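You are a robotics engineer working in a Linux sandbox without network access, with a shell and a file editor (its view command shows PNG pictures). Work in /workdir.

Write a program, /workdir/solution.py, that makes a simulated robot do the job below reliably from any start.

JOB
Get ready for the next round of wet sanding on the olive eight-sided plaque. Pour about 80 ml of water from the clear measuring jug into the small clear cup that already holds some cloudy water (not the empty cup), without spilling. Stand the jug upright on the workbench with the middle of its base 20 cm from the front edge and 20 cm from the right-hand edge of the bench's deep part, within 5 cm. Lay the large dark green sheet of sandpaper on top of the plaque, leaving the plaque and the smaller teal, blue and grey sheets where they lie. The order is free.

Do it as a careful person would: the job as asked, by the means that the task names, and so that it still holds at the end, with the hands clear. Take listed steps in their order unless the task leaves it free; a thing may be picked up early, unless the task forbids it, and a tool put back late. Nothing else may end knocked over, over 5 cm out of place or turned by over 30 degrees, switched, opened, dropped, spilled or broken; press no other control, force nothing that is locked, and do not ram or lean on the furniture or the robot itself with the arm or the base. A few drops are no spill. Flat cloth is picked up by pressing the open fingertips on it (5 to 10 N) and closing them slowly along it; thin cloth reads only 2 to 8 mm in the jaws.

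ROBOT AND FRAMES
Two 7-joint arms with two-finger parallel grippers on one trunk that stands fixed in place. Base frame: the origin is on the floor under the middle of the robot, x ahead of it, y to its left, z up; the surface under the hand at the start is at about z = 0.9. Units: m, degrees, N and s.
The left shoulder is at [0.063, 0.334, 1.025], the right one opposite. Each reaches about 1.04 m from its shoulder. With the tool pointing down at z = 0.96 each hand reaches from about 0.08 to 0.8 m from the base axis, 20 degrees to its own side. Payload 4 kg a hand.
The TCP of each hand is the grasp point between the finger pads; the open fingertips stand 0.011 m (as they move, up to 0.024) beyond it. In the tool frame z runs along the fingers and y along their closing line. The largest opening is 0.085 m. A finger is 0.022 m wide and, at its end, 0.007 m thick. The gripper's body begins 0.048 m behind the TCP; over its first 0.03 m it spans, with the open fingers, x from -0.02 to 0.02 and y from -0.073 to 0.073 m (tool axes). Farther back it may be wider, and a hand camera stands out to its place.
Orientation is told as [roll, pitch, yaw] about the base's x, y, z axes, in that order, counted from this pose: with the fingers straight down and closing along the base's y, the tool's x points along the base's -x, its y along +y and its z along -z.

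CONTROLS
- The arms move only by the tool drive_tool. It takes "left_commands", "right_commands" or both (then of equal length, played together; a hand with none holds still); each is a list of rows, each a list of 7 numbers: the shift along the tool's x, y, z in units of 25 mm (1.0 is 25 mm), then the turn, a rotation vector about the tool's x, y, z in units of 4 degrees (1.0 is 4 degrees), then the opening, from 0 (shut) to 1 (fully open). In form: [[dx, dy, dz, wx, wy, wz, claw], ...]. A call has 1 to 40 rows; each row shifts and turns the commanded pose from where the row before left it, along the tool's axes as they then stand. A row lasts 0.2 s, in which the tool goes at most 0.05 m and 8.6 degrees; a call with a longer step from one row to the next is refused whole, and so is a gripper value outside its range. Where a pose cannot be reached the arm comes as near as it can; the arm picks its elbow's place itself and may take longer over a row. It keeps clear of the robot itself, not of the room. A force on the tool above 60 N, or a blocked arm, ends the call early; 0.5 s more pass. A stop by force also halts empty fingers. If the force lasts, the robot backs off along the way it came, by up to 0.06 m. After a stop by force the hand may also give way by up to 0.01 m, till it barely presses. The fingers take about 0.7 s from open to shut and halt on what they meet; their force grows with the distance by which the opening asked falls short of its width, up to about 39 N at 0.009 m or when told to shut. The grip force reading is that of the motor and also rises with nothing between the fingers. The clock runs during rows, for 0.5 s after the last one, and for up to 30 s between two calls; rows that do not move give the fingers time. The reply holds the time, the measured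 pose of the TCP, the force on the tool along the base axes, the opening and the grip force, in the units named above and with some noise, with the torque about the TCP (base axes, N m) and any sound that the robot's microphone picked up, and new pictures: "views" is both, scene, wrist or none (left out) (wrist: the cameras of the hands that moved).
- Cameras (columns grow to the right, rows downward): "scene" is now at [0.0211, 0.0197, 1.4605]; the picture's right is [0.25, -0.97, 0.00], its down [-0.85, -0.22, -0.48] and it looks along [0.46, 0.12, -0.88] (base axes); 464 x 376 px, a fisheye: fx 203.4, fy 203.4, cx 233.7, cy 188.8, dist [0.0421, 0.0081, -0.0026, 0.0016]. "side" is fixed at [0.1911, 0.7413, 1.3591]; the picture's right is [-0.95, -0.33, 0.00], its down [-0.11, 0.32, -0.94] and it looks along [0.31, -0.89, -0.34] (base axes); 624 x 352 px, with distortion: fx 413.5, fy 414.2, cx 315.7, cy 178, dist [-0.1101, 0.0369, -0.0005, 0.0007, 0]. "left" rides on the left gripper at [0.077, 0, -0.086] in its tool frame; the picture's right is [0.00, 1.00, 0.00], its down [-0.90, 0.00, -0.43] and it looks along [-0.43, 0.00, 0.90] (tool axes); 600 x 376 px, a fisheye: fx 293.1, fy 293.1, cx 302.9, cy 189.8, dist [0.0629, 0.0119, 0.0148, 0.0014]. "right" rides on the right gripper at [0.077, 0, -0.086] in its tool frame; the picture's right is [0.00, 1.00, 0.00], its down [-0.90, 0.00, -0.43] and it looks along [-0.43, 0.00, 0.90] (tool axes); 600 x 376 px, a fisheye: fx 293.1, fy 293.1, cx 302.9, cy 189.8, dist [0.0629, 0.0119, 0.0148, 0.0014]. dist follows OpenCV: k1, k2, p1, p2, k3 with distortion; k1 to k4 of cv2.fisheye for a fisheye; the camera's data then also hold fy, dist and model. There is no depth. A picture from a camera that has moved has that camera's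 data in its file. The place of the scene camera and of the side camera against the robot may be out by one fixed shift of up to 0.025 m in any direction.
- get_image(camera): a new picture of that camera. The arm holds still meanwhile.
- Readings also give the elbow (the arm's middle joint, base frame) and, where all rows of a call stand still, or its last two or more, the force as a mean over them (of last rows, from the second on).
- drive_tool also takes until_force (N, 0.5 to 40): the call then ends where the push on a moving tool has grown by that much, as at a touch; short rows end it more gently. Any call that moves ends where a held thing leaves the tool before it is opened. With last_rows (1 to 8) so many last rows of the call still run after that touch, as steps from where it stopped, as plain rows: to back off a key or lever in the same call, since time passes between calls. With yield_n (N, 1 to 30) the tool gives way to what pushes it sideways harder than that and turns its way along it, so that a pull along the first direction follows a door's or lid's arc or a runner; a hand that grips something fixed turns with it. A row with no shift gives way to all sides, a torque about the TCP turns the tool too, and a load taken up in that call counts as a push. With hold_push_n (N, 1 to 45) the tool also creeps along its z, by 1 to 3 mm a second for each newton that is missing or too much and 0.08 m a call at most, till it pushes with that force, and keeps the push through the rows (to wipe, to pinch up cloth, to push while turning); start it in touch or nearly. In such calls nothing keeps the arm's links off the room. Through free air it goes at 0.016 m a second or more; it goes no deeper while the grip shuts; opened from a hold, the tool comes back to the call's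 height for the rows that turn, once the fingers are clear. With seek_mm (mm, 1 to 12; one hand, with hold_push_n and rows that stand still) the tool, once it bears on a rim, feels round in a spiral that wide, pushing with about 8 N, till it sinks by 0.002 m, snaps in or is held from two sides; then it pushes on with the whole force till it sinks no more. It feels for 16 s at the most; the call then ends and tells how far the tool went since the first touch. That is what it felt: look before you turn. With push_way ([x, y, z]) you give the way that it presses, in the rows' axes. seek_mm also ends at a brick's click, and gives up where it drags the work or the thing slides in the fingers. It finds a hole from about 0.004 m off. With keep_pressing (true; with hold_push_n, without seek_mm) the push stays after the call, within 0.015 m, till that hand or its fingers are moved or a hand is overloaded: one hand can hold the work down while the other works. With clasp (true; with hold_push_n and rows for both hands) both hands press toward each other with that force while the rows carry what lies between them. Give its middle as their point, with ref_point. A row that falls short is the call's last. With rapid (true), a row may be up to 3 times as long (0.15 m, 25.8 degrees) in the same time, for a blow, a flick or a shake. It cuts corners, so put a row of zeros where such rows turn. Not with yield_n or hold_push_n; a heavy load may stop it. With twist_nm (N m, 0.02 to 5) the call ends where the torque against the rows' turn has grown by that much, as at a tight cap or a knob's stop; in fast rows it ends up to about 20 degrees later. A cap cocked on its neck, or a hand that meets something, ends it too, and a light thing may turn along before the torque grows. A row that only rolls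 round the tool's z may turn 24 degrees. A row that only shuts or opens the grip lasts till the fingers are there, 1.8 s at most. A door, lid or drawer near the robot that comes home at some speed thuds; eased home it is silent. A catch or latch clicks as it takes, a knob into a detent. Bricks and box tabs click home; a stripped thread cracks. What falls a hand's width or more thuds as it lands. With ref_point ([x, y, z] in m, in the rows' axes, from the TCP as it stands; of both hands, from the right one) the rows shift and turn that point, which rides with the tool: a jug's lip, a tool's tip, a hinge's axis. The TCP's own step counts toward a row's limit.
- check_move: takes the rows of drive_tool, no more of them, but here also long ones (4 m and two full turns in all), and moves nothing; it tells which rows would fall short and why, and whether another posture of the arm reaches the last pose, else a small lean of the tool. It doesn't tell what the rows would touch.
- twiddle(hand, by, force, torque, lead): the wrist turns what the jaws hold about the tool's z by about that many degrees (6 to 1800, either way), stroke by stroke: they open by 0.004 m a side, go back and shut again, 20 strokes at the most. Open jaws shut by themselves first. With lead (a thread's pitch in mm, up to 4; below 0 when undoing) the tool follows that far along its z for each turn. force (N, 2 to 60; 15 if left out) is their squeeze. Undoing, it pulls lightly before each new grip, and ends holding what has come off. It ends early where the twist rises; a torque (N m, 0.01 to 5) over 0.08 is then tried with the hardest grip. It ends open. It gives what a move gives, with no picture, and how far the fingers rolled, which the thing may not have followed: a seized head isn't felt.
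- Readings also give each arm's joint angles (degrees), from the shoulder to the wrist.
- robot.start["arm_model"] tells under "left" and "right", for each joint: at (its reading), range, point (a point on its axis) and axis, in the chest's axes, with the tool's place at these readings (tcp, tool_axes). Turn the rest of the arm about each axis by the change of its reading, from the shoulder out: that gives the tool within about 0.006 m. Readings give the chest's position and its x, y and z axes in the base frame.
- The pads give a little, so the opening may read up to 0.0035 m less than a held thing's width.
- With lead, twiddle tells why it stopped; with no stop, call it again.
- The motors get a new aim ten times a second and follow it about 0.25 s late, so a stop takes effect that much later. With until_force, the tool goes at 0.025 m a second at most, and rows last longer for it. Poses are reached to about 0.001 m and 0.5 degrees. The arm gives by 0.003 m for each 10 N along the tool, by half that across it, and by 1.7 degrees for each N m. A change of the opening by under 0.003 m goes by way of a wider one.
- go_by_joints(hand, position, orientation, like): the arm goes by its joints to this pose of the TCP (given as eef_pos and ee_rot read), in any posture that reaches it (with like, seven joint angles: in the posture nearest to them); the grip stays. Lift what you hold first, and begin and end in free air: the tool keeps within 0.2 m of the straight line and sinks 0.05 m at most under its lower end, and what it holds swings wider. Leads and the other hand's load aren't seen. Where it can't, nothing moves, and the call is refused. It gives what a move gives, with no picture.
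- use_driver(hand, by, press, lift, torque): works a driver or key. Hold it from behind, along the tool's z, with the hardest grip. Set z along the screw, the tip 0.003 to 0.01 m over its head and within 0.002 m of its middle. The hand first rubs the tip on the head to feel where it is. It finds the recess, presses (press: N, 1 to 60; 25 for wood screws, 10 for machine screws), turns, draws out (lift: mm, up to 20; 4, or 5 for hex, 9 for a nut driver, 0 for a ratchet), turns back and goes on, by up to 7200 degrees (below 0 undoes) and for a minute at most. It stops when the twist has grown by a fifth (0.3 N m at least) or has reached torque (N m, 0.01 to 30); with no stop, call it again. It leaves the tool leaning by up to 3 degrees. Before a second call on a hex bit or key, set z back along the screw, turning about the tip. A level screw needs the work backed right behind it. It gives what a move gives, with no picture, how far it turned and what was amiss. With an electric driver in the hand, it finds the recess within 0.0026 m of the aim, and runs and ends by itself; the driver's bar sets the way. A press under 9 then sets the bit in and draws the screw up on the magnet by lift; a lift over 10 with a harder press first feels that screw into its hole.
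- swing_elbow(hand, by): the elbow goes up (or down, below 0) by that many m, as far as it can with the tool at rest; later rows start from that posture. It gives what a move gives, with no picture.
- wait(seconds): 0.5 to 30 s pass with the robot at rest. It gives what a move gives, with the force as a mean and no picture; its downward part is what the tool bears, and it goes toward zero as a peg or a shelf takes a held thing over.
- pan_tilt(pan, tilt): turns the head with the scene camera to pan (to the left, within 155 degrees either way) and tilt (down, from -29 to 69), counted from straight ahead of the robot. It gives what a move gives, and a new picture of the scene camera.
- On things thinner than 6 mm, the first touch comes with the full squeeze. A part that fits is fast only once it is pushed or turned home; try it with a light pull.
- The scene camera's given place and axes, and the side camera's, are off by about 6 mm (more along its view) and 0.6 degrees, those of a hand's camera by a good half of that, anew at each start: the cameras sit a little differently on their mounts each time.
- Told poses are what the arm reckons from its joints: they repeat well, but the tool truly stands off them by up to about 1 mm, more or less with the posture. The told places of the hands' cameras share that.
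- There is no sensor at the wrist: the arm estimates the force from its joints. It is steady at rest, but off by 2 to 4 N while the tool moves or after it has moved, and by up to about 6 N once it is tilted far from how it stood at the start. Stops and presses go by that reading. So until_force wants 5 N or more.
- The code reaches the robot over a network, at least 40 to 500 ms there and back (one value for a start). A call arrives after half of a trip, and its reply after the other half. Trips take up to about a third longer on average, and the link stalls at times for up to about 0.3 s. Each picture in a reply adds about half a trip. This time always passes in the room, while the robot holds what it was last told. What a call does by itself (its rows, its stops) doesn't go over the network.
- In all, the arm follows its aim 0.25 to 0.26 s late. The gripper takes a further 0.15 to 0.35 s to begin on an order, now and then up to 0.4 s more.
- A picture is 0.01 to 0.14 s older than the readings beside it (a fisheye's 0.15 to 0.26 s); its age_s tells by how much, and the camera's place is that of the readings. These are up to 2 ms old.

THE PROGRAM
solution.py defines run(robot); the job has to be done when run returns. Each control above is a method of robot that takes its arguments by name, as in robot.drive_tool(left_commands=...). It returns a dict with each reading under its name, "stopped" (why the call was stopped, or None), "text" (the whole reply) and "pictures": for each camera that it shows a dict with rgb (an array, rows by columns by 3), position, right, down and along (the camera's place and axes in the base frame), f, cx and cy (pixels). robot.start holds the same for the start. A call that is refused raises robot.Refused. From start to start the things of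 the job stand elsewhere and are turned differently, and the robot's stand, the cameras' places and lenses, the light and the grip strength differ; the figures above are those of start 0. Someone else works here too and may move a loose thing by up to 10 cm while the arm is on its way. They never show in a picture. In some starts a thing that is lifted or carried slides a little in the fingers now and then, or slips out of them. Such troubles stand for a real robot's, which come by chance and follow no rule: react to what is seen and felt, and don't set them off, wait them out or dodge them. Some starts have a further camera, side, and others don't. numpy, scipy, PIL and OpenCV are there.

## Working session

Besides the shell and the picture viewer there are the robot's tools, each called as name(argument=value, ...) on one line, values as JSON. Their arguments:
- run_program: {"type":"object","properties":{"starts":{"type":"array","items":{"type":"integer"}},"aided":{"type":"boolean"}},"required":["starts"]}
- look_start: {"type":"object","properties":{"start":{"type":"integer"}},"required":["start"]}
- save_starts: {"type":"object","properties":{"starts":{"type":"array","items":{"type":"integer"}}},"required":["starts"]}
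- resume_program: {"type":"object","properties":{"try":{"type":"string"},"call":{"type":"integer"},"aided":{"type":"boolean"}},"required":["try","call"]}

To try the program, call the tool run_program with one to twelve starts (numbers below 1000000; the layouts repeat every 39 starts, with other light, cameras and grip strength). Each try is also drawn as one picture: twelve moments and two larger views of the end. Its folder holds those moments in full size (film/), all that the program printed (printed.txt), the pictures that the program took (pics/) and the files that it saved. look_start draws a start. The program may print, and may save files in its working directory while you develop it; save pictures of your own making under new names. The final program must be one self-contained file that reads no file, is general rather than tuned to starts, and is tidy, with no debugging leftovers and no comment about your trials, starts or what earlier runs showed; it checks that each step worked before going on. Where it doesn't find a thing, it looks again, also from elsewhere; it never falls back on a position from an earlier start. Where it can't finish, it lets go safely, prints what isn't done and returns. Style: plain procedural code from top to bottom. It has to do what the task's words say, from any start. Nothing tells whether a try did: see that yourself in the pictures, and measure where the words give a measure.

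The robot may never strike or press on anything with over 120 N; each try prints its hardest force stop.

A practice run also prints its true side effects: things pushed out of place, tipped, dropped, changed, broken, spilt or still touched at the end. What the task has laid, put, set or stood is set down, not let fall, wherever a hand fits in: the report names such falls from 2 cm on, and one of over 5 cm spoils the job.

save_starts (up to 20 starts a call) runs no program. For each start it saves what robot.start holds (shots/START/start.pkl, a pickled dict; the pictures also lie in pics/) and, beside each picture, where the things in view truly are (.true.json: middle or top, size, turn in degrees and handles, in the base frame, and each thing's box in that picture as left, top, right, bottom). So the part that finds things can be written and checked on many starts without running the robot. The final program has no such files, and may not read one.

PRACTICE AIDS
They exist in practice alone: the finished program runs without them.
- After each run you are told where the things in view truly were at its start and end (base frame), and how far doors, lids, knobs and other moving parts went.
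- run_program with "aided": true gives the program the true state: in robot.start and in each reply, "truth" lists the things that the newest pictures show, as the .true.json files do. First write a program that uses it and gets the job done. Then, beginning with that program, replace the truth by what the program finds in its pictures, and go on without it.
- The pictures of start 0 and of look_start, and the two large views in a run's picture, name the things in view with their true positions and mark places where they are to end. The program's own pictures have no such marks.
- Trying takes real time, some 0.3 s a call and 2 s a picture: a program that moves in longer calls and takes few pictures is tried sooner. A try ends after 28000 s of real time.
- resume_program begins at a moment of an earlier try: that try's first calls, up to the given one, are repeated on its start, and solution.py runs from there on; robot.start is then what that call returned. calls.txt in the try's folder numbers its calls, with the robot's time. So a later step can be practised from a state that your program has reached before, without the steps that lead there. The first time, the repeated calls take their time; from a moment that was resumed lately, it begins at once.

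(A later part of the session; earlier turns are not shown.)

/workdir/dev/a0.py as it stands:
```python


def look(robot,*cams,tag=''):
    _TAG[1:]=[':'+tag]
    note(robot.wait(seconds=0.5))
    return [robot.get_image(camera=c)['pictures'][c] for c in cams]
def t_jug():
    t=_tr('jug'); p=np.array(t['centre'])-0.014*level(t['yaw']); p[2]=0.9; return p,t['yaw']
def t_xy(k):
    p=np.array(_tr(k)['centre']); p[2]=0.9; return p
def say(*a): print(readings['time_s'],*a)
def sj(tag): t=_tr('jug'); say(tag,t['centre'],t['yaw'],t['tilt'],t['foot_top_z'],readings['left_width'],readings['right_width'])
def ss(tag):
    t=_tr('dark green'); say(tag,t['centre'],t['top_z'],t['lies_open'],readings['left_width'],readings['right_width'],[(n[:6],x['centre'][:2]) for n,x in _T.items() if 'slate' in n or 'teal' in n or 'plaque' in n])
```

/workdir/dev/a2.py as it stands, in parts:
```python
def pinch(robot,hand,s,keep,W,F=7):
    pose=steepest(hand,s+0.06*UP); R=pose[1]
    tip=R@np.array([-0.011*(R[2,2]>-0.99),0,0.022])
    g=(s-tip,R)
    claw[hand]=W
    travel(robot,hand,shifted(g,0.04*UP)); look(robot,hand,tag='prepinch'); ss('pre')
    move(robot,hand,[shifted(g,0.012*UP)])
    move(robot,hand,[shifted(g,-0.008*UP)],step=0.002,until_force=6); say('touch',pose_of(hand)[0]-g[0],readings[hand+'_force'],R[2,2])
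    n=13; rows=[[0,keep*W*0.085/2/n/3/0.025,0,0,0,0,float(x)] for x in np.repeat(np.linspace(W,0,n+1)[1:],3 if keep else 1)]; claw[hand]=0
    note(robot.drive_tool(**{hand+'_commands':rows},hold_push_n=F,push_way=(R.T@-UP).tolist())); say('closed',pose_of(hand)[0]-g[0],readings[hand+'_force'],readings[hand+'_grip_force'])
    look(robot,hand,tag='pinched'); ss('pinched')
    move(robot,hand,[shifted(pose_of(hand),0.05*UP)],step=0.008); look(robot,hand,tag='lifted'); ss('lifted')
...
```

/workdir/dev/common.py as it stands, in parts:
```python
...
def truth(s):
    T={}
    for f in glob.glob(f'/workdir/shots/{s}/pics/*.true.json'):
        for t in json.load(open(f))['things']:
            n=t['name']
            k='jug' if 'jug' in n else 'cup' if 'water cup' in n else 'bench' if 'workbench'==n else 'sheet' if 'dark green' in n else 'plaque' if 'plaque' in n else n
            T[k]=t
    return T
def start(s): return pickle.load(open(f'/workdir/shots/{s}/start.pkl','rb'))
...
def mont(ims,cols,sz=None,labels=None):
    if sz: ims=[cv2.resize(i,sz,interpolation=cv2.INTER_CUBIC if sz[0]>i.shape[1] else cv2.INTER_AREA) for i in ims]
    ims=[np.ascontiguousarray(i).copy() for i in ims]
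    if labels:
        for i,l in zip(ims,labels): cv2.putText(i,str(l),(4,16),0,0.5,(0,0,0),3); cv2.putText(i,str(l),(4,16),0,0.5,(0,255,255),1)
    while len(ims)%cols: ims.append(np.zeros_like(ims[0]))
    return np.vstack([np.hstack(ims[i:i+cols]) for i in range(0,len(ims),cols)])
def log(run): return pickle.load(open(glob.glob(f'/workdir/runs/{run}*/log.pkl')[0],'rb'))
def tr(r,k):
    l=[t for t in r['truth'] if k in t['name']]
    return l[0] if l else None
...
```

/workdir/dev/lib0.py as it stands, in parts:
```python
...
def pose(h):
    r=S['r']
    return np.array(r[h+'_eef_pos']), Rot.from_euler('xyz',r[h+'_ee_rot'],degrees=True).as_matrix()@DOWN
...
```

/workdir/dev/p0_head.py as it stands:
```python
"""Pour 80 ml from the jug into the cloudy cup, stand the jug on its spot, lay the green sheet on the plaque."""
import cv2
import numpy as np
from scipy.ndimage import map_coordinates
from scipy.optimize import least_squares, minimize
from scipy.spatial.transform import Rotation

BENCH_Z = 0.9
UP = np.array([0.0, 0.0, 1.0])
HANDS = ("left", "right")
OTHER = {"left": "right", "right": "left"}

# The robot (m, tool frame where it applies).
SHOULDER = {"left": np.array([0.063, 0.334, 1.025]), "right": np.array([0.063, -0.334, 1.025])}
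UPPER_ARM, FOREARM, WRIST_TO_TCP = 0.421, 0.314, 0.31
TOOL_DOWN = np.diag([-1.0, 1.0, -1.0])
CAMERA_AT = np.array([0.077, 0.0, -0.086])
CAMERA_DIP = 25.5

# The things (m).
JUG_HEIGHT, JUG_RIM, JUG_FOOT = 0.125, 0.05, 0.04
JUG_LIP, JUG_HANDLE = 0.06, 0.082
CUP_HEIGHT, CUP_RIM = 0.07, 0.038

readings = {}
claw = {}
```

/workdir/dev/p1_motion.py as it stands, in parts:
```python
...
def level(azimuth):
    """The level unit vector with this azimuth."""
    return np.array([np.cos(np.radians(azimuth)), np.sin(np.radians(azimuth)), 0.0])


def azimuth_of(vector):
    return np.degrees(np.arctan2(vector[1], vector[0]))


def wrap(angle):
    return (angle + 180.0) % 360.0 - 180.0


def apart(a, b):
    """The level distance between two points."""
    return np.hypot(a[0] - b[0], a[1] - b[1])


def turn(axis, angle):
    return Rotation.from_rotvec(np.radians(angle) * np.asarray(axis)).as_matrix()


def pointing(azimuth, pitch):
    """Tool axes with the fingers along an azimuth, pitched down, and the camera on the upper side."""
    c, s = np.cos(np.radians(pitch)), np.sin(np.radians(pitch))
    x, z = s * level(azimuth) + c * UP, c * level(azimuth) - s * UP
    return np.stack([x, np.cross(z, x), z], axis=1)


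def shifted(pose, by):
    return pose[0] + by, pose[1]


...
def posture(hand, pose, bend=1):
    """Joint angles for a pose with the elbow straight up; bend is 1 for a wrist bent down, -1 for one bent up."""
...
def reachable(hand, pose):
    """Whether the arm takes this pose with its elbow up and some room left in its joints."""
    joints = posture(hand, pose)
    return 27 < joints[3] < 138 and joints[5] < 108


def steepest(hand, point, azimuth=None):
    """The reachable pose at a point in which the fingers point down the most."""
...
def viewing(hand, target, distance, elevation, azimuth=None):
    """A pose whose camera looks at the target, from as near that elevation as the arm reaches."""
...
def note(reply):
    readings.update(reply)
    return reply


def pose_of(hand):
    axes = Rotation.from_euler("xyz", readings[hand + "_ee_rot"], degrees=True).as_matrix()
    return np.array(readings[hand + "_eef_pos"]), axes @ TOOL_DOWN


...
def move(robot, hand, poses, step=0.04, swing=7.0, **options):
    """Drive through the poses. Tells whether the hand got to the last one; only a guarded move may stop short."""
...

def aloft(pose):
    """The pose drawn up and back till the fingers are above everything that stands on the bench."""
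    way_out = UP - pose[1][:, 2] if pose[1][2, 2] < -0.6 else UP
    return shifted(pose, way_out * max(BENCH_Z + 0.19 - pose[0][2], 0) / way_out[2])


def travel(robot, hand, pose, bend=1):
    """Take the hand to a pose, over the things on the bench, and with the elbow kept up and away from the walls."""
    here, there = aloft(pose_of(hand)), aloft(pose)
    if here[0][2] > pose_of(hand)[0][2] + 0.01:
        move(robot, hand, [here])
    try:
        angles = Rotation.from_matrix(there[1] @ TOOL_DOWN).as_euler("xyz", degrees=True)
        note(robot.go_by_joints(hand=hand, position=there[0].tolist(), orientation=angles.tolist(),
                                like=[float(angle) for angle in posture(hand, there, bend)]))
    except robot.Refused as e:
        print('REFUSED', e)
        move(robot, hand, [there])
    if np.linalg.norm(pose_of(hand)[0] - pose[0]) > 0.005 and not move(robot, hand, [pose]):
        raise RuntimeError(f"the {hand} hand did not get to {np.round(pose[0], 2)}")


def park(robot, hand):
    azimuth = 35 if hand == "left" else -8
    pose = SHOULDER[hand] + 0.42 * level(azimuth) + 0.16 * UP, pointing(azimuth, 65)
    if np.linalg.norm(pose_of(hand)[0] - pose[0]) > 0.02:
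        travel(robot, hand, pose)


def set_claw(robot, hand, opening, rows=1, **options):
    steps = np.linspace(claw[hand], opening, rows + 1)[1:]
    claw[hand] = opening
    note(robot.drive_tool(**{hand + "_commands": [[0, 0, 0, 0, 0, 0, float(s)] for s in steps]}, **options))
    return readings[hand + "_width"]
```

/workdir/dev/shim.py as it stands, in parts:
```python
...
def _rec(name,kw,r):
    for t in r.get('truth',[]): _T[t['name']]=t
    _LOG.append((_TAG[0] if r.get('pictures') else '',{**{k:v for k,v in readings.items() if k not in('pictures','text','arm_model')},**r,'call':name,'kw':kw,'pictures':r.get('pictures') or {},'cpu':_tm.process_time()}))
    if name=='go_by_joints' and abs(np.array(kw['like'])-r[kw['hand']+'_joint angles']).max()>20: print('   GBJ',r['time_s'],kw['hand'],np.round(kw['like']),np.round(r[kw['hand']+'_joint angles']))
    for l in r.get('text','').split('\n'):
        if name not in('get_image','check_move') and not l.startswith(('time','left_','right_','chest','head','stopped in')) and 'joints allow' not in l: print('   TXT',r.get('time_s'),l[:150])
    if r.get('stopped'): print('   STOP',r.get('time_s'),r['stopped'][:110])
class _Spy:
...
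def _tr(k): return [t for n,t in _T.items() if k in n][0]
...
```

```bash
cd /workdir; head -22 runs/007_start37/printed.txt | cut -c1-200; cat runs/007_start37/calls.txt | tr '\n' ';' | sed 's/drive_tool/d/g;s/get_image/i/g;s/go_by_joints/GBJ/g'; cat > dev/vm.py <<'E'
import sys; sys.path.insert(0,'/workdir/dev')
from common import *
L=log(sys.argv[1]); keys=sys.argv[2].split(',') if len(sys.argv)>2 else ['']
cols=int(sys.argv[3]) if len(sys.argv)>3 else 4; w=int(sys.argv[4]) if len(sys.argv)>4 else 360
ims=[];lab=[]
for i,(t,r) in enumerate(L):
    for c,p in r['pictures'].items():
        if i and any((k==str(i) if k.isdigit() else k in t) for k in keys): ims.append(p['rgb']); lab.append(f'{i} {t[-24:]} {c[0]}')
cv2.imwrite('/tmp/a.png',mont(ims,cols,(w,int(w*376/600)),lab)[...,::-1])
E
python3 dev/vm.py 007
```

```text
19.1 sheet [0.77, -0.296, 0.902] 0.905 1.0 0.0851 0.0851 [('green ', [0.801, 0.363]), ('dark s', [0.734, -0.201]), ('worn t', [0.761, -0.199])]
REFUSED it found no way there; nothing moved
   TXT 22.6 right hand out of reach, approached as far as the arm can: row 4 (row 4: joint 4 at its end (1 is at the shoulder); short by 0.008 m and 3.0 degrees)
25.9 pre [0.77, -0.296, 0.902] 0.905 1.0 0.0851 0.0591 [('green ', [0.801, 0.363]), ('dark s', [0.734, -0.201]), ('worn t', [0.761, -0.199])]
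   STOP 31.0 stopped in row 11 (right hand): the force on the tool changed by as much as was asked; the commanded pose now 
31.0 touch [ 0.0004 -0.0004 -0.0022] [1.3, -0.5, 1.8] -0.9876883405951378
44.3 closed [-0.0007  0.0308  0.0043] [-0.3, -0.6, 8.2] 30.4
45.6 pinched [0.772, -0.267, 0.914] 0.941 0.55 0.0851 0.0021 [('green ', [0.801, 0.363]), ('dark s', [0.736, -0.195]), ('worn t', [0.763, -0.193])]
49.9 lifted [0.772, -0.267, 0.952] 0.985 0.54 0.0851 0.0021 [('green ', [0.801, 0.363]), ('dark s', [0.735, -0.195]), ('worn t', [0.762, -0.194])]
   TXT 52.5 right hand out of reach, approached as far as the arm can: row 2 (row 2: joint 4 at its end (1 is at the shoulder); short by 0.017 m and 0.0 degrees)
REFUSED it found no way there; nothing moved
   TXT 57.8 right hand out of reach, approached as far as the arm can: row 15 (row 15: joint 4 at its end (1 is at the shoulder); short by 0.004 m and 0.0 degrees
60.9 over [0.443, 0.267, 0.954] 0.986 0.54 0.0851 0.0016 [('green ', [0.801, 0.363]), ('dark s', [0.735, -0.195]), ('worn t', [0.762, -0.194])]
   STOP 65.7 stopped in row 7 (right hand): the force on the tool changed by as much as was asked; the commanded pose now l
65.7 touch [0.0005 0.0009 0.0037] [0.7, -0.5, 3.6] -0.9876883405951378
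67.1 down [0.444, 0.268, 0.913] 0.942 0.59 0.0851 0.0021 [('green ', [0.801, 0.363]), ('dark s', [0.735, -0.195]), ('worn t', [0.762, -0.194])]
71.6 [ 0.0001  0.0002 -0.0043] [0.7, -0.7, 1.0]
   TXT 77.2 right hand out of reach, approached as far as the arm can: row 3 (row 3: joint 4 at its end (1 is at the shoulder); short by 0.006 m and 0.0 degrees)
82.7 laid [0.451, 0.259, 0.914] 0.951 0.72 0.0851 0.0851 [('green ', [0.801, 0.363]), ('dark s', [0.735, -0.195]), ('worn t', [0.762, -0.194])]
82.7 aim [0.44   0.2655 0.9   ]
99.5 pre [0.451, 0.26, 0.914] 0.949 0.74 0.0591 0.0851 [('green ', [0.801, 0.363]), ('dark s', [0.735, -0.195]), ('worn t', [0.762, -0.194])]
   STOP 104.1 stopped in row 10 (left hand): the force on the tool changed by as much as was asked; the commanded pose now l
1 8.1 s GBJ;2 16.7 s GBJ;3 17.7 s d;4 19.1 s wait;5 19.5 s i;6 22.6 s d;7 24.4 s d;8 25.9 s wait;9 26.2 s i;10 27.6 s d;11 31.0 s d;12 44.3 s d;13 45.6 s wait;14 46.0 s i;15 48.5 s d;16 49.9 s wait;17 50.2 s i;18 52.5 s d;19 57.8 s d;20 59.6 s d;21 60.9 s wait;22 61.3 s i;23 63.4 s d;24 65.7 s d;25 67.1 s wait;26 67.6 s i;27 71.6 s d;28 73.5 s d;29 75.2 s d;30 77.2 s d;31 81.4 s GBJ;32 82.7 s wait;33 83.1 s i;34 87.2 s GBJ;35 90.4 s GBJ;36 91.8 s wait;37 92.3 s i;38 96.5 s GBJ;39 98.2 s d;40 99.5 s wait;41 99.9 s i;42 101.2 s d;43 104.1 s d;44 109.8 s d;45 111.1 s wait;46 111.5 s i;47 113.9 s d;48 115.3 s wait;49 115.7 s i;50 117.4 s d;51 121.4 s d;52 123.2 s d;53 124.5 s wait;54 124.9 s i;55 126.9 s d;56 129.4 s d;57 130.7 s wait;58 131.1 s i;59 134.8 s d;60 136.6 s d;61 138.3 s d;62 140.2 s d;63 143.9 s GBJ;64 145.3 s wait;65 145.7 s i;
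```

View /tmp/a.png

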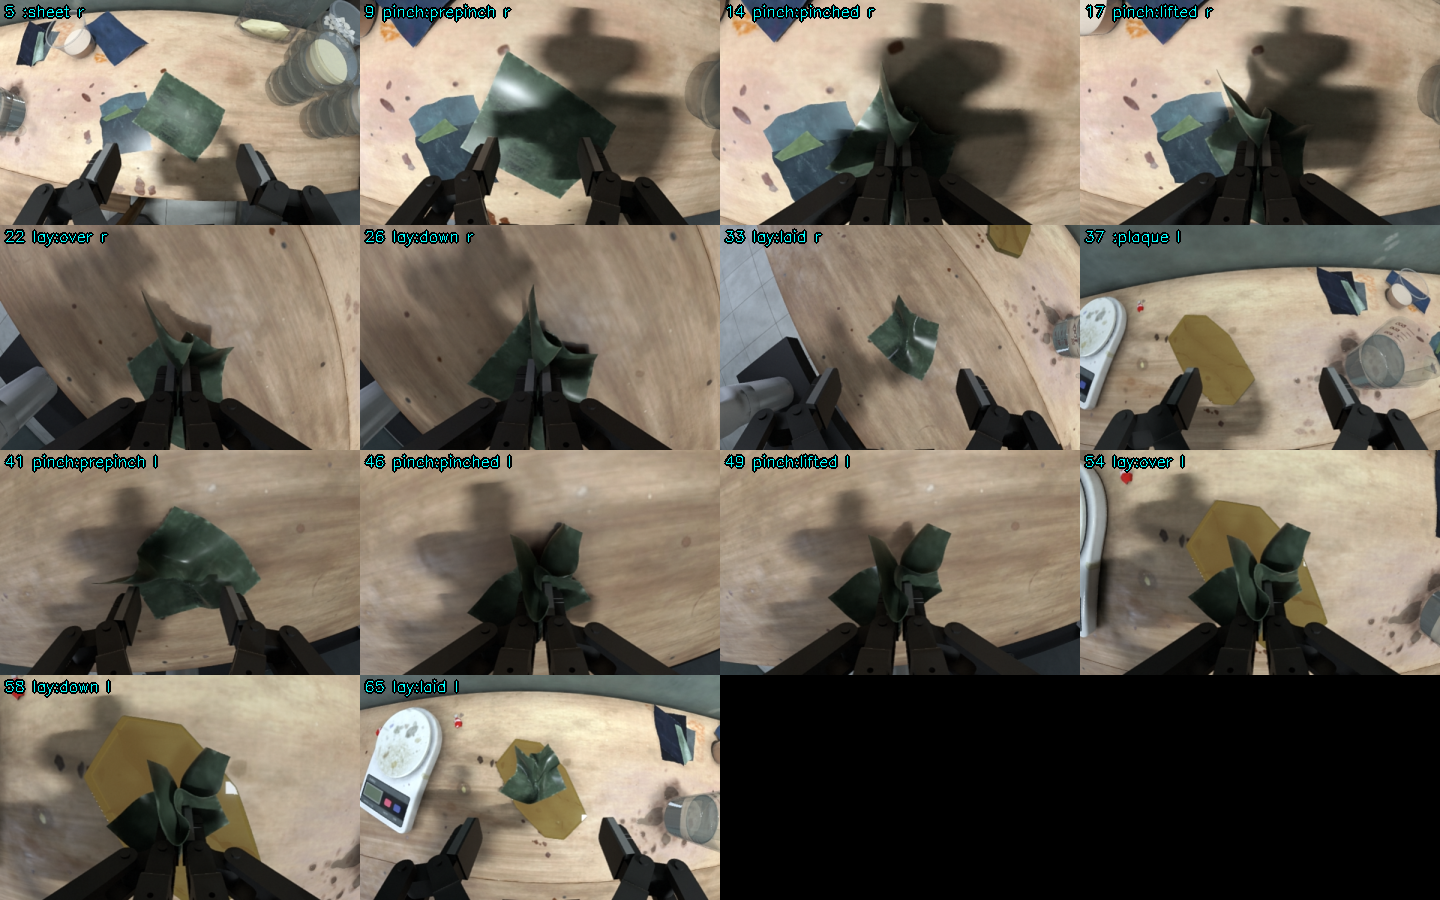

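```bash
cd /workdir; python3 - <<'E'
s=open('dev/p1_motion.py').read()
a=s.index('def aloft'); b=s.index('def travel')
s=s[:a]+'''def aloft(hand, pose):
    """The pose raised above everything that stands on the bench, and drawn in as far as the arm needs."""
    rise = max(BENCH_Z + 0.19 - pose[0][2], 0)
    inward = -level(azimuth_of(pose[0] - SHOULDER[hand]))
    for share in np.arange(0, 1.5, 0.1):
        raised = shifted(pose, rise * (UP + share * inward))
        if posture(hand, raised)[3] > 24:
            break
    return raised


'''+s[b:]
s=s.replace('aloft(pose_of(hand)), aloft(pose)','aloft(hand, pose_of(hand)), aloft(hand, pose)')
open('dev/p1_motion.py','w').write(s)
s=open('dev/a0.py').read()
s=s[:s.index('def ss')]+'''def ss(tag):
    t=_tr('dark green'); say(tag,t['centre'],t['top_z'],t['lies_open'],readings['left_width'],readings['right_width'],[x['centre'][:2] for n,x in _T.items() if 'slate' in n])
'''
open('dev/a0.py','w').write(s)
s=open('dev/shim.py').read()
s=s.replace("if r.get('stopped'):","if r.get('stopped') and 'as much as was asked' not in r['stopped']:")
open('dev/shim.py','w').write(s)
E
cat > dev/a2.py <<'E'
def touch(robot,hand,g):
    move(robot,hand,[shifted(g,0.012*UP)],step=0.01)
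    move(robot,hand,[shifted(g,-0.01*UP)],step=0.002,until_force=6); say('touch',pose_of(hand)[0]-g[0],readings[hand+'_force'],g[1][2,2])
def slide(robot,hand,to,keep,F,g):
    n=int(abs(to-claw[hand])/0.05)+1; d=(claw[hand]-to)*0.085/2
    rows=[[0,keep*d/n/3/0.025,0,0,0,0,float(x)] for x in np.repeat(np.linspace(claw[hand],to,n+1)[1:],3)]; claw[hand]=to
    note(robot.drive_tool(**{hand+'_commands':rows},hold_push_n=F,push_way=(g[1].T@-UP).tolist())); say('slid',to,pose_of(hand)[0]-g[0],readings[hand+'_force'])
def tipat(hand,s,az):
    R=steepest(hand,s+0.07*UP,az)[1]
    return s-R@np.array([-0.011*(R[2,2]>-0.99),0,0.022]),R
def run(robot):
    np.set_printoptions(precision=4,suppress=True)
    note(robot.start); claw.update(left=1.0,right=1.0)
    b=_tr('workbench')['top']; spot=np.array([b[0]-0.16,b[1]-0.6475+0.2,0.9]); s=spot+[0.29,-0.36,0]
    hand='right'; W=0.45; az=-29; g=tipat(hand,s,az); claw[hand]=W
    travel(robot,hand,shifted(g,0.04*UP))
    travel(robot,'left',(s-0.2*level(-42)+0.07*UP,pointing(-42,10)))
    touch(robot,hand,g); slide(robot,hand,0,-1,7,g); look(robot,*HANDS,tag='pinched'); ss('pinched')
    g=shifted(g,(pose_of(hand)[0]-g[0])*[1,1,0])
    move(robot,hand,[shifted(g,0.07*UP)],step=0.008); look(robot,*HANDS,tag='lifted'); ss('lifted')
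    g=shifted(g,[0,-0.04,0]); move(robot,hand,[shifted(g,0.07*UP)]); touch(robot,hand,g); look(robot,*HANDS,tag='down'); ss('down')
    for w in (0.25,0.6):
        slide(robot,hand,w,0,8,g); look(robot,*HANDS,tag='open'); ss('open')
    move(robot,hand,[shifted(g,0.05*UP)],step=0.01); look(robot,*HANDS,tag='laid'); ss('laid')
    s=t_xy('dark green'); W=0.4; claw[hand]=W; g=tipat(hand,s+0.055*level(az-90),az)
    move(robot,hand,[shifted(g,0.04*UP)]); touch(robot,hand,g); look(robot,*HANDS,tag='edge'); slide(robot,hand,0,-1,7,g); look(robot,*HANDS,tag='pinched'); ss('pinched')
    move(robot,hand,[steepest(hand,s+0.15*UP,az)],step=0.01); look(robot,*HANDS,tag='lifted'); ss('lifted')
E
cat dev/p0_head.py dev/p1_motion.py dev/a0.py dev/a2.py dev/shim.py > solution.py
```

```text
(no output)
```

run_program(starts=[16], aided=true)

```text
start 16: the program ran to its end; ended at 100 s after 46 calls; force stops 0; side effects: paper is still touched; picture: runs/008_start16/film.png
truly, at the start (base frame, m): measuring jug middle [0.414, 0.239, 0.962], turned -72.0 degrees; clear plastic water cup middle [0.859, -0.111, 0.936], turned 7.0 degrees; workbench top [0.59, 0.462, 0.9], turned -90.0 degrees; dark green eight-hundred-grit sandpaper middle [0.719, -0.347, 0.902], its own corners [[0.703, -0.264, 0.905], [0.641, -0.375, 0.904], [0.735, -0.424, 0.9], [0.801, -0.313, 0.9]], 100% lying open; green resin and wood plaque middle [0.678, 0.312, 0.907], turned -178.0 degrees
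truly, at the end (base frame, m): measuring jug middle [0.414, 0.239, 0.962], turned -72.0 degrees; clear plastic water cup middle [0.859, -0.111, 0.936], turned 7.0 degrees; workbench top [0.59, 0.462, 0.9], turned -90.0 degrees; dark green eight-hundred-grit sandpaper middle [0.74, -0.308, 0.999], its own corners [[0.724, -0.235, 0.961], [0.665, -0.33, 1.02], [0.752, -0.375, 1.03], [0.82, -0.286, 0.975]], 87% lying open; green resin and wood plaque middle [0.678, 0.312, 0.907], turned -178.0 degrees; dark slate three-twenty-grit sandpaper middle [0.684, -0.25, 0.901], its own corners [[0.636, -0.219, 0.902], [0.662, -0.304, 0.901], [0.733, -0.277, 0.901], [0.705, -0.201, 0.901]], 100% lying open; worn teal two-forty-grit sandpaper middle [0.711, -0.247, 0.9], its own corners [[0.656, -0.218, 0.9], [0.694, -0.302, 0.9], [0.76, -0.276, 0.9], [0.726, -0.194, 0.9]], 100% lying open; olive sandpaper scrap middle [0.715, -0.229, 0.901], its own corners [[0.702, -0.204, 0.902], [0.725, -0.258, 0.901], [0.735, -0.242, 0.901], [0.735, -0.242, 0.901]], 100% lying open; lid middle [0.78, -0.536, 1.048], turned 98.0 degrees; tub of cream glow powder middle [0.78, -0.536, 1.035], turned 98.0 degrees; lid middle [0.782, -0.535, 1.018], turned 51.0 degrees; empty clear tub middle [0.782, -0.535, 1.005], turned 51.0 degrees; lid middle [0.781, -0.536, 0.988], turned 4.0 degrees; empty clear tub middle [0.781, -0.536, 0.974], turned 4.0 degrees; lid middle [0.781, -0.535, 0.957], turned -43.0 degrees; empty clear tub middle [0.781, -0.535, 0.944], turned -43.0 degrees
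34.0 touch [0.     0.0001 0.0015] [-1.3, -0.9, 1.2] -1.0
45.0 slid 0 [0.0088 0.0146 0.0026] [-2.9, -1.8, 6.7]
46.2 pinched [0.723, -0.341, 0.901] 0.905 1.0 0.0853 0.0 [[0.684, -0.251]]
   STOP 48.4 stopped in row 4 (right hand): the held thing left the tool; the commanded pose is now the measured one
49.7 lifted [0.723, -0.341, 0.902] 0.905 1.0 0.0853 0.0 [[0.684, -0.251]]
56.4 touch [0.0012 0.0003 0.0028] [-0.8, 0.0, 0.6] -1.0
57.6 down [0.723, -0.341, 0.901] 0.905 1.0 0.0853 0.0 [[0.684, -0.251]]
63.2 slid 0.25 [0.0013 0.0005 0.0026] [-1.4, 0.3, 8.0]
64.4 open [0.72, -0.345, 0.901] 0.905 1.0 0.0853 0.0211 [[0.684, -0.251]]
70.9 slid 0.6 [ 0.0012  0.0001 -0.0014] [-1.8, 0.4, 7.5]
72.2 open [0.72, -0.345, 0.901] 0.905 1.0 0.0853 0.0517 [[0.684, -0.251]]
76.2 laid [0.72, -0.345, 0.902] 0.905 1.0 0.0853 0.0507 [[0.684, -0.251]]
82.0 touch [ 0.0006 -0.0001  0.0018] [-1.2, 0.1, 2.0] -1.0
92.1 slid 0 [0.0086 0.0126 0.0029] [-1.8, -1.2, 7.0]
93.3 pinched [0.721, -0.338, 0.904] 0.911 1.0 0.0853 0.0017 [[0.684, -0.251]]
98.8 lifted [0.74, -0.308, 0.999] 1.035 0.87 0.0853 0.0017 [[0.684, -0.25]]
```

```bash
cd /workdir; python3 dev/vm.py 008 '' 4 360
```

```text
(no output)
```

View /tmp/a.png

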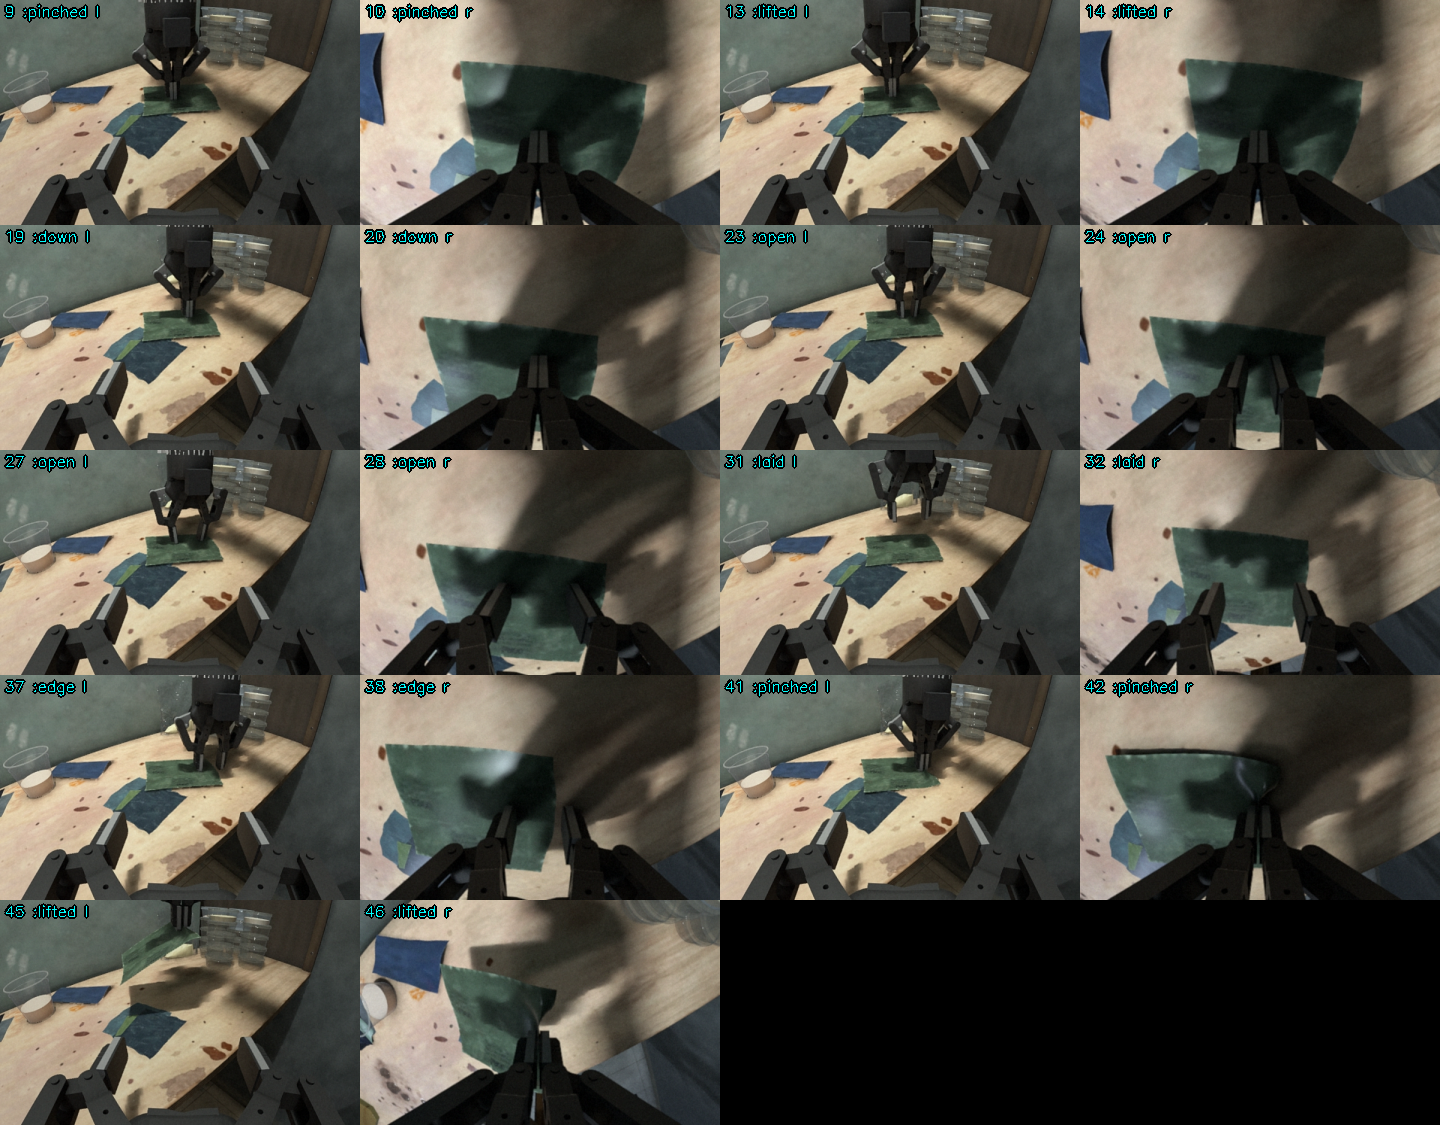

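```bash
cd /workdir; python3 - <<'E'
import sys; sys.path.insert(0,'/workdir/dev')
from common import *
print(tr(log('008')[0][1],'dark green')); print(start(0)['arm_model']['left']['range'],start(0)['arm_model']['right']['range'])
s=open('dev/p1_motion.py').read()
s=s[:s.index('def set_claw')]+'''def set_claw(robot, hand, opening):
    claw[hand] = opening
    return note(robot.drive_tool(**{hand + "_commands": [[0, 0, 0, 0, 0, 0, opening]]}))[hand + "_width"]


def ease_claw(robot, hand, opening, shift, **options):
    """Change the opening slowly while the hand shifts, so that one finger can stay where it is."""
    stages = np.linspace(claw[hand], opening, int(abs(opening - claw[hand]) / 0.05) + 1)[1:]
    step = pose_of(hand)[1].T @ shift / (3 * len(stages)) / 0.025
    rows = [np.r_[step, 0, 0, 0, stage].tolist() for stage in np.repeat(stages, 3)]
    claw[hand] = opening
    return note(robot.drive_tool(**{hand + "_commands": rows}, **options))[hand + "_width"]
'''
open('dev/p1_motion.py','w').write(s)
E
cat > dev/a_sheet.py <<'E'


FLAP = 0.026
PINCH_OPENING = 0.5
def t_sheet():
    c=np.array([v for k,v in _tr('dark green').items() if 'corners' in k][0]); c[:,2]=0.9
    return c

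def plan_pinch(hand, corners, away):
    centre = corners.mean(axis=0)
    plans = []
    for a, b in zip(corners, np.roll(corners, 1, axis=0)):
        edge = (a + b) / 2
        inward = azimuth_of(centre - edge)
        tip = edge + (FLAP - 0.085 * PINCH_OPENING / 2) * level(inward)
        for side in (-1, 1):
            off = abs(wrap(inward - 90 * side - azimuth_of(tip - SHOULDER[hand])))
            if off < 100:
                axes = steepest(hand, tip + 0.06 * UP, inward - 90 * side)[1]
                plans.append((abs(wrap(inward-away)) + 0.1 * off, (tip - 0.022 * axes[:, 2], axes), inward, side, apart(centre, edge) - FLAP))
    return min(plans, key=lambda plan: plan[0])[1:]

def plan_lay(hand, target, lengthwise, side, reach):
    plans = []
    for inward in lengthwise + np.arange(0, 360, 10):
        off = abs(wrap(inward - azimuth_of(target - SHOULDER[hand])))
        for lean in range(0, 41, 5):
            axes = turn(level(inward - 90), lean) @ pointing(inward - 90 * side, 90)
            pose = target - reach * level(inward) - 0.024 * axes[:, 2], axes
            if off < 50 and reachable(hand, shifted(pose, (0.09 - 0.001 * lean) * UP + 0.015 * level(inward))):
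                plans.append((lean + 0.1 * off + 2 * abs(wrap(4 * (inward - lengthwise))) / 4, pose, inward, lean))
    return min(plans, key=lambda plan: plan[0])[1:] if plans else None

def touch(robot,hand,g):
    move(robot,hand,[shifted(g,-0.01*UP)],step=0.002,until_force=6); say('touch',pose_of(hand)[0]-g[0],readings[hand+'_force'],g[1][2,2])

def carry_sheet(robot,hand,away,target,lengthwise):
    g,inward,side,reach=plan_pinch(hand,t_sheet(),away); claw[hand]=PINCH_OPENING
    travel(robot,hand,shifted(g,0.04*UP)); look(robot,hand,tag='prepinch')
    move(robot,hand,[shifted(g,0.012*UP)],step=0.012); touch(robot,hand,g)
    ease_claw(robot,hand,0,0.085*PINCH_OPENING/2*level(inward),hold_push_n=7,push_way=(g[1].T@-UP).tolist())
    look(robot,hand,tag='pinched'); ss('pinched')
    move(robot,hand,[shifted(pose_of(hand),0.05*UP+0.01*level(inward))],step=0.008)
    pose,inward,lean=plan_lay(hand,target,lengthwise,side,reach); say('lay',inward,lean,side,reach)
    travel(robot,hand,shifted(pose,(0.09-0.001*lean)*UP+0.015*level(inward))); look(robot,hand,tag='over'); ss('over')
    move(robot,hand,[shifted(pose,0.014*UP)],step=0.01); touch(robot,hand,pose); look(robot,hand,tag='down'); ss('down')
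    ease_claw(robot,hand,0.4,(0.001+0.017*np.sin(np.radians(lean)))*UP-0.017*level(inward))
    move(robot,hand,[shifted(pose_of(hand),0.04*UP-0.01*level(inward))],step=0.008); set_claw(robot,hand,1)
    travel(robot,hand,viewing(hand,target,0.3,80)); look(robot,hand,tag='laid'); ss('laid'); say('aim',target)

def sheet_job(robot,spot):
    travel(robot,'left',viewing('left',spot+[0.33,0.2,0],0.35,70)); look(robot,'left',tag='plaque'); park(robot,'left')
    travel(robot,'right',viewing('right',spot+[0.29,-0.36,0],0.3,80)); look(robot,'right',tag='sheet'); ss('sheet')
    P=t_xy('plaque')+0.014*UP; yaw=_tr('plaque')['yaw']+90
    if plan_lay('right',P,yaw,1,0.03): carry_sheet(robot,'right',61,P,yaw)
    else:
        carry_sheet(robot,'right',61,spot+[-0.03,0.2,0],57); park(robot,'right')
        carry_sheet(robot,'left',-33,P,yaw)
E
cat > dev/a2.py <<'E'
def run(robot):
    np.set_printoptions(precision=4,suppress=True)
    note(robot.start); claw.update(left=1.0,right=1.0)
    b=_tr('workbench')['top']; spot=np.array([b[0]-0.16,b[1]-0.6475+0.2,0.9])
    sheet_job(robot,spot)
E
cat dev/p0_head.py dev/p1_motion.py dev/a0.py dev/a_sheet.py dev/a2.py dev/shim.py > solution.py; python3 - <<'E'
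import sys; sys.path.insert(0,'/workdir/dev')
from common import truth
from solution import *
for s in range(39):
    T=truth(s); P=np.array(T['plaque']['centre'])+0.007*UP; y=T['plaque']['yaw']+90
    o=[plan_lay(h,P,y,1,0.03) for h in ('right','left')]
    print(s,[None if x is None else (x[2],int(wrap(4*(x[1]-y))/4)) for x in o],end='; ')
E
```

```text
{'name': 'dark green eight-hundred-grit sandpaper', 'centre': [0.719, -0.347, 0.902], 'corners': [[0.801, -0.313, 0.9], [0.703, -0.264, 0.905], [0.641, -0.375, 0.904], [0.735, -0.424, 0.9]], 'top_z': 0.905, 'own_corners': [[0.703, -0.264, 0.905], [0.641, -0.375, 0.904], [0.735, -0.424, 0.9], [0.801, -0.313, 0.9]], 'lies_open': 1.0}
[[-175.0, 175.0], [-126.0, 126.0], [-175.0, 175.0], [2.0, 145.0], [-175.0, 175.0], [-117.0, 117.0], [-175.0, 175.0]] [[-175.0, 175.0], [-126.0, 126.0], [-175.0, 175.0], [2.0, 145.0], [-175.0, 175.0], [-117.0, 117.0], [-175.0, 175.0]]
0 [(20, 0), (0, 0)]; 1 [None, (15, 0)]; 2 [None, (25, 0)]; 3 [(40, 30), (15, 0)]; 4 [None, (30, 0)]; 5 [(20, 0), (5, 0)]; 6 [None, (25, 0)]; 7 [(40, 10), (15, 0)]; 8 [None, (10, 0)]; 9 [(40, 0), (0, 0)]; 10 [None, (25, 0)]; 11 [(35, 0), (5, 0)]; 12 [(10, 0), (5, 0)]; 13 [None, (25, 0)]; 14 [(40, 0), (0, 0)]; 15 [None, (10, 0)]; 16 [(40, 30), (0, 0)]; 17 [None, (25, 0)]; 18 [(25, 0), (10, 0)]; 19 [(40, 0), (5, 0)]; 20 [(40, 10), (5, 0)]; 21 [None, (20, 0)]; 22 [(30, 0), (10, 0)]; 23 [(30, 0), (0, 0)]; 24 [None, (15, 0)]; 25 [None, (40, 0)]; 26 [None, (20, 0)]; 27 [None, (20, 0)]; 28 [(40, -20), (5, 0)]; 29 [None, (25, 0)]; 30 [(15, 0), (5, 0)]; 31 [(15, 0), (15, 0)]; 32 [None, (40, 0)]; 33 [(40, 10), (20, 0)]; 34 [None, (20, 0)]; 35 [None, (30, 0)]; 36 [(40, 20), (5, 0)]; 37 [None, (15, 0)]; 38 [(5, 0), (10, 0)]; 
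```

run_program(starts=[32,14], aided=true)

```text
start 32: the program ran to its end; ended at 146 s after 62 calls; force stops 0; side effects: none; picture: runs/009_start32/film.png
truly, at the start (base frame, m): measuring jug middle [0.63, -0.125, 0.962], turned -34.0 degrees; clear plastic water cup middle [0.906, -0.183, 0.936], turned 179.0 degrees; workbench top [0.64, 0.413, 0.9], turned -90.0 degrees; dark green eight-hundred-grit sandpaper middle [0.77, -0.396, 0.902], its own corners [[0.753, -0.314, 0.905], [0.691, -0.424, 0.904], [0.785, -0.474, 0.9], [0.851, -0.363, 0.9]], 100% lying open; green resin and wood plaque middle [0.927, 0.228, 0.907], turned 14.0 degrees
truly, at the end (base frame, m): measuring jug middle [0.63, -0.125, 0.962], turned -34.0 degrees; clear plastic water cup middle [0.906, -0.183, 0.936], turned 179.0 degrees; workbench top [0.64, 0.413, 0.9], turned -90.0 degrees; dark green eight-hundred-grit sandpaper middle [0.941, 0.228, 0.918], its own corners [[0.879, 0.282, 0.925], [0.901, 0.161, 0.931], [0.997, 0.174, 0.914], [0.986, 0.302, 0.91]], 99% lying open; green resin and wood plaque middle [0.925, 0.227, 0.907], turned 13.0 degrees; crumpled red sweet wrapper middle [0.932, 0.434, 0.904], turned 25.0 degrees; dark blue thousand-grit sandpaper middle [0.929, -0.017, 0.902], its own corners [[0.895, 0.01, 0.902], [0.859, -0.049, 0.902], [0.959, -0.055, 0.902], [0.996, 0.016, 0.904]], 100% lying open; black fifteen-hundred-grit sandpaper middle [0.925, -0.027, 0.901], its own corners [[0.869, 0.011, 0.901], [0.864, -0.057, 0.901], [0.986, -0.079, 0.901], [0.98, 0.019, 0.901]], 100% lying open; grey four-hundred-grit sandpaper middle [0.917, -0.043, 0.9], its own corners [[0.876, 0.013, 0.9], [0.875, -0.082, 0.9],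 [0.951, -0.103, 0.9], [0.966, -0.001, 0.9]], 100% lying open; narrow twelve-hundred-grit sandpaper strip middle [0.913, -0.054, 0.903], its own corners [[0.863, -0.051, 0.902], [0.881, -0.078, 0.901], [0.952, -0.054, 0.902], [0.956, -0.035, 0.903]], 100% lying open; white digital scale middle [0.841, 0.556, 0.919], turned -109.0 degrees; dark slate three-twenty-grit sandpaper middle [0.734, -0.3, 0.901], its own corners [[0.685, -0.271, 0.902], [0.714, -0.355, 0.901], [0.784, -0.325, 0.901], [0.753, -0.25, 0.902]], 100% lying open; worn teal two-forty-grit sandpaper middle [0.761, -0.298, 0.9], its own corners [[0.708, -0.267, 0.9], [0.742, -0.352, 0.9], [0.809, -0.33, 0.9], [0.778, -0.246, 0.9]], 100% lying open; olive sandpaper scrap middle [0.764, -0.278, 0.901], its own corners [[0.75, -0.254, 0.902], [0.775, -0.306, 0.901], [0.784, -0.29, 0.901], [0.784, -0.29, 0.901]], 100% lying open; lid middle [0.777, -0.661, 1.048], turned 98.0 degrees; lid middle [0.83, -0.585, 1.048], turned 98.0 degrees
truly, parts that move: blue scale tare button slides from 0 (shut) to 2 (open) mm: -0 at the start, -0 to -0 on the way, -0 at the end; pink scale power button slides from 0 (shut) to 2 (open) mm: -0 at the start, -0 to -0 on the way, -0 at the end
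22.9 sheet [0.77, -0.396, 0.902] 0.905 1.0 0.0853 0.0853 [[0.734, -0.301]]
34.7 touch [0.0004 0.0004 0.0014] [-1.0, 1.3, 1.2] -0.9986295347545738
51.0 pinched [0.766, -0.385, 0.905] 0.914 0.98 0.0853 0.0036 [[0.734, -0.3]]
53.4 lay 57 0 1 0.03784796394561066
61.2 over [0.452, 0.184, 0.97] 1.005 0.88 0.0853 0.0027 [[0.734, -0.3]]
66.5 touch [-0.0002  0.0008  0.002 ] [0.8, 0.5, 1.3] -1.0
67.9 down [0.447, 0.176, 0.904] 0.916 1.0 0.0853 0.0027 [[0.734, -0.3]]
87.3 laid [0.446, 0.174, 0.904] 0.917 1.0 0.0853 0.0853 [[0.734, -0.3]]
87.3 aim [0.45   0.1655 0.9   ]
103.7 touch [ 0.0011 -0.0001  0.0008] [-2.4, -0.6, 0.7] -1.0
   STOP 109.5 stopped in row 15 (left hand): the held thing left the tool; the commanded pose is now the measured one
110.8 pinched [0.45, 0.173, 0.904] 0.915 1.0 0.0216 0.0853 [[0.734, -0.3]]
113.2 lay 374.0 40 1 0.02578380538353665
120.6 over [0.953, 0.228, 0.936] 0.975 0.79 0.0016 0.0853 [[0.734, -0.3]]
125.8 touch [ 0.0004 -0.0002  0.0038] [-0.2, 0.7, 0.7] -0.7660444431189779
127.0 down [0.948, 0.228, 0.917] 0.929 0.95 0.0016 0.0853 [[0.734, -0.3]]
145.3 laid [0.941, 0.228, 0.918] 0.933 0.99 0.0853 0.0853 [[0.734, -0.3]]
145.3 aim [0.927 0.228 0.914]

start 14: the program ran to its end; ended at 71 s after 34 calls; force stops 0; side effects: none; picture: runs/009_start14/film.png
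truly, at the start (base frame, m): measuring jug middle [0.485, -0.062, 0.962], turned -134.0 degrees; clear plastic water cup middle [0.688, -0.02, 0.936], turned 95.0 degrees; workbench top [0.59, 0.462, 0.9], turned -90.0 degrees; dark green eight-hundred-grit sandpaper middle [0.719, -0.347, 0.902], its own corners [[0.703, -0.264, 0.905], [0.641, -0.375, 0.904], [0.735, -0.424, 0.9], [0.801, -0.313, 0.9]], 100% lying open; green resin and wood plaque middle [0.688, 0.305, 0.907], turned -123.0 degrees
truly, at the end (base frame, m): measuring jug middle [0.485, -0.062, 0.962], turned -134.0 degrees; clear plastic water cup middle [0.688, -0.02, 0.936], turned 95.0 degrees; workbench top [0.59, 0.462, 0.9], turned -90.0 degrees; dark green eight-hundred-grit sandpaper middle [0.717, -0.347, 0.904], its own corners [[0.695, -0.266, 0.904], [0.641, -0.38, 0.904], [0.736, -0.423, 0.903], [0.796, -0.309, 0.9]], 100% lying open; green resin and wood plaque middle [0.684, 0.3, 0.907], turned -123.0 degrees; dark blue thousand-grit sandpaper middle [0.879, 0.032, 0.902], its own corners [[0.845, 0.06, 0.902], [0.809, 0.001, 0.902], [0.909, -0.005, 0.902], [0.946, 0.066, 0.904]], 100% lying open; blue scale tare button middle [0.701, 0.588, 0.929], slid to -0.0 (shut 0.0, open 0.002); black fifteen-hundred-grit sandpaper middle [0.875, 0.023, 0.901], its own corners [[0.819, 0.061, 0.901], [0.814, -0.007, 0.901], [0.936, -0.029, 0.901], [0.93, 0.069, 0.901]], 100% lying open; grey four-hundred-grit sandpaper middle [0.867, 0.007, 0.9], its own corners [[0.826, 0.062, 0.9], [0.825, -0.032, 0.9], [0.901, -0.054, 0.9], [0.916, 0.048, 0.9]], 100% lying open; crumpled red sweet wrapper middle [0.882, 0.484, 0.904], turned 25.0 degrees; narrow twelve-hundred-grit sandpaper strip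 middle [0.863, -0.004, 0.903], its own corners [[0.813, -0.001, 0.902], [0.831, -0.028, 0.901], [0.902, -0.004, 0.902], [0.906, 0.015, 0.903]], 100% lying open; pink scale power button middle [0.71, 0.614, 0.929], slid to -0.0 (shut 0.0, open 0.002); blue six-sided coaster middle [0.565, 0.83, 0.905], turned -75.0 degrees; white digital scale middle [0.792, 0.606, 0.919], turned -110.0 degrees
truly, parts that move: blue scale tare button slides from 0 (shut) to 2 (open) mm: -0 at the start, -0 to -0 on the way, -0 at the end; pink scale power button slides from 0 (shut) to 2 (open) mm: -0 at the start, -0 to -0 on the way, -0 at the end
22.0 sheet [0.719, -0.347, 0.902] 0.905 1.0 0.0852 0.0852 [[0.684, -0.251]]
32.9 touch [ 0.0007 -0.0005  0.0013] [-1.0, -2.6, -0.9] -1.0
   STOP 38.5 stopped in row 16 (right hand): the held thing left the tool; the commanded pose is now the measured one
39.6 pinched [0.719, -0.348, 0.901] 0.906 1.0 0.0852 0.0168 [[0.684, -0.251]]
41.7 lay 57.0 40 1 0.03806442070291435
48.7 over [0.717, -0.347, 0.904] 0.909 1.0 0.0852 0.0 [[0.684, -0.251]]
52.9 touch [ 0.0006 -0.0004  0.0031] [-1.1, -3.2, 0.7] -0.7660444431189781
54.0 down [0.717, -0.347, 0.904] 0.909 1.0 0.0852 0.0 [[0.684, -0.251]]
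70.4 laid [0.717, -0.347, 0.904] 0.909 1.0 0.0852 0.0848 [[0.684, -0.251]]
70.4 aim [0.688 0.305 0.914]
```

```bash
cd /workdir; python3 dev/vm.py 009_start32 '' 4 360; cp /tmp/a.png /tmp/b.png;  python3 dev/vm.py 009_start14 'pinched,over,down,laid' 4 360; python3 -c "
import cv2,numpy as np; cv2.imwrite('/tmp/a.png',np.vstack([cv2.imread('/tmp/b.png'),cv2.imread('/tmp/a.png')]))"
```

```text
(no output)
```

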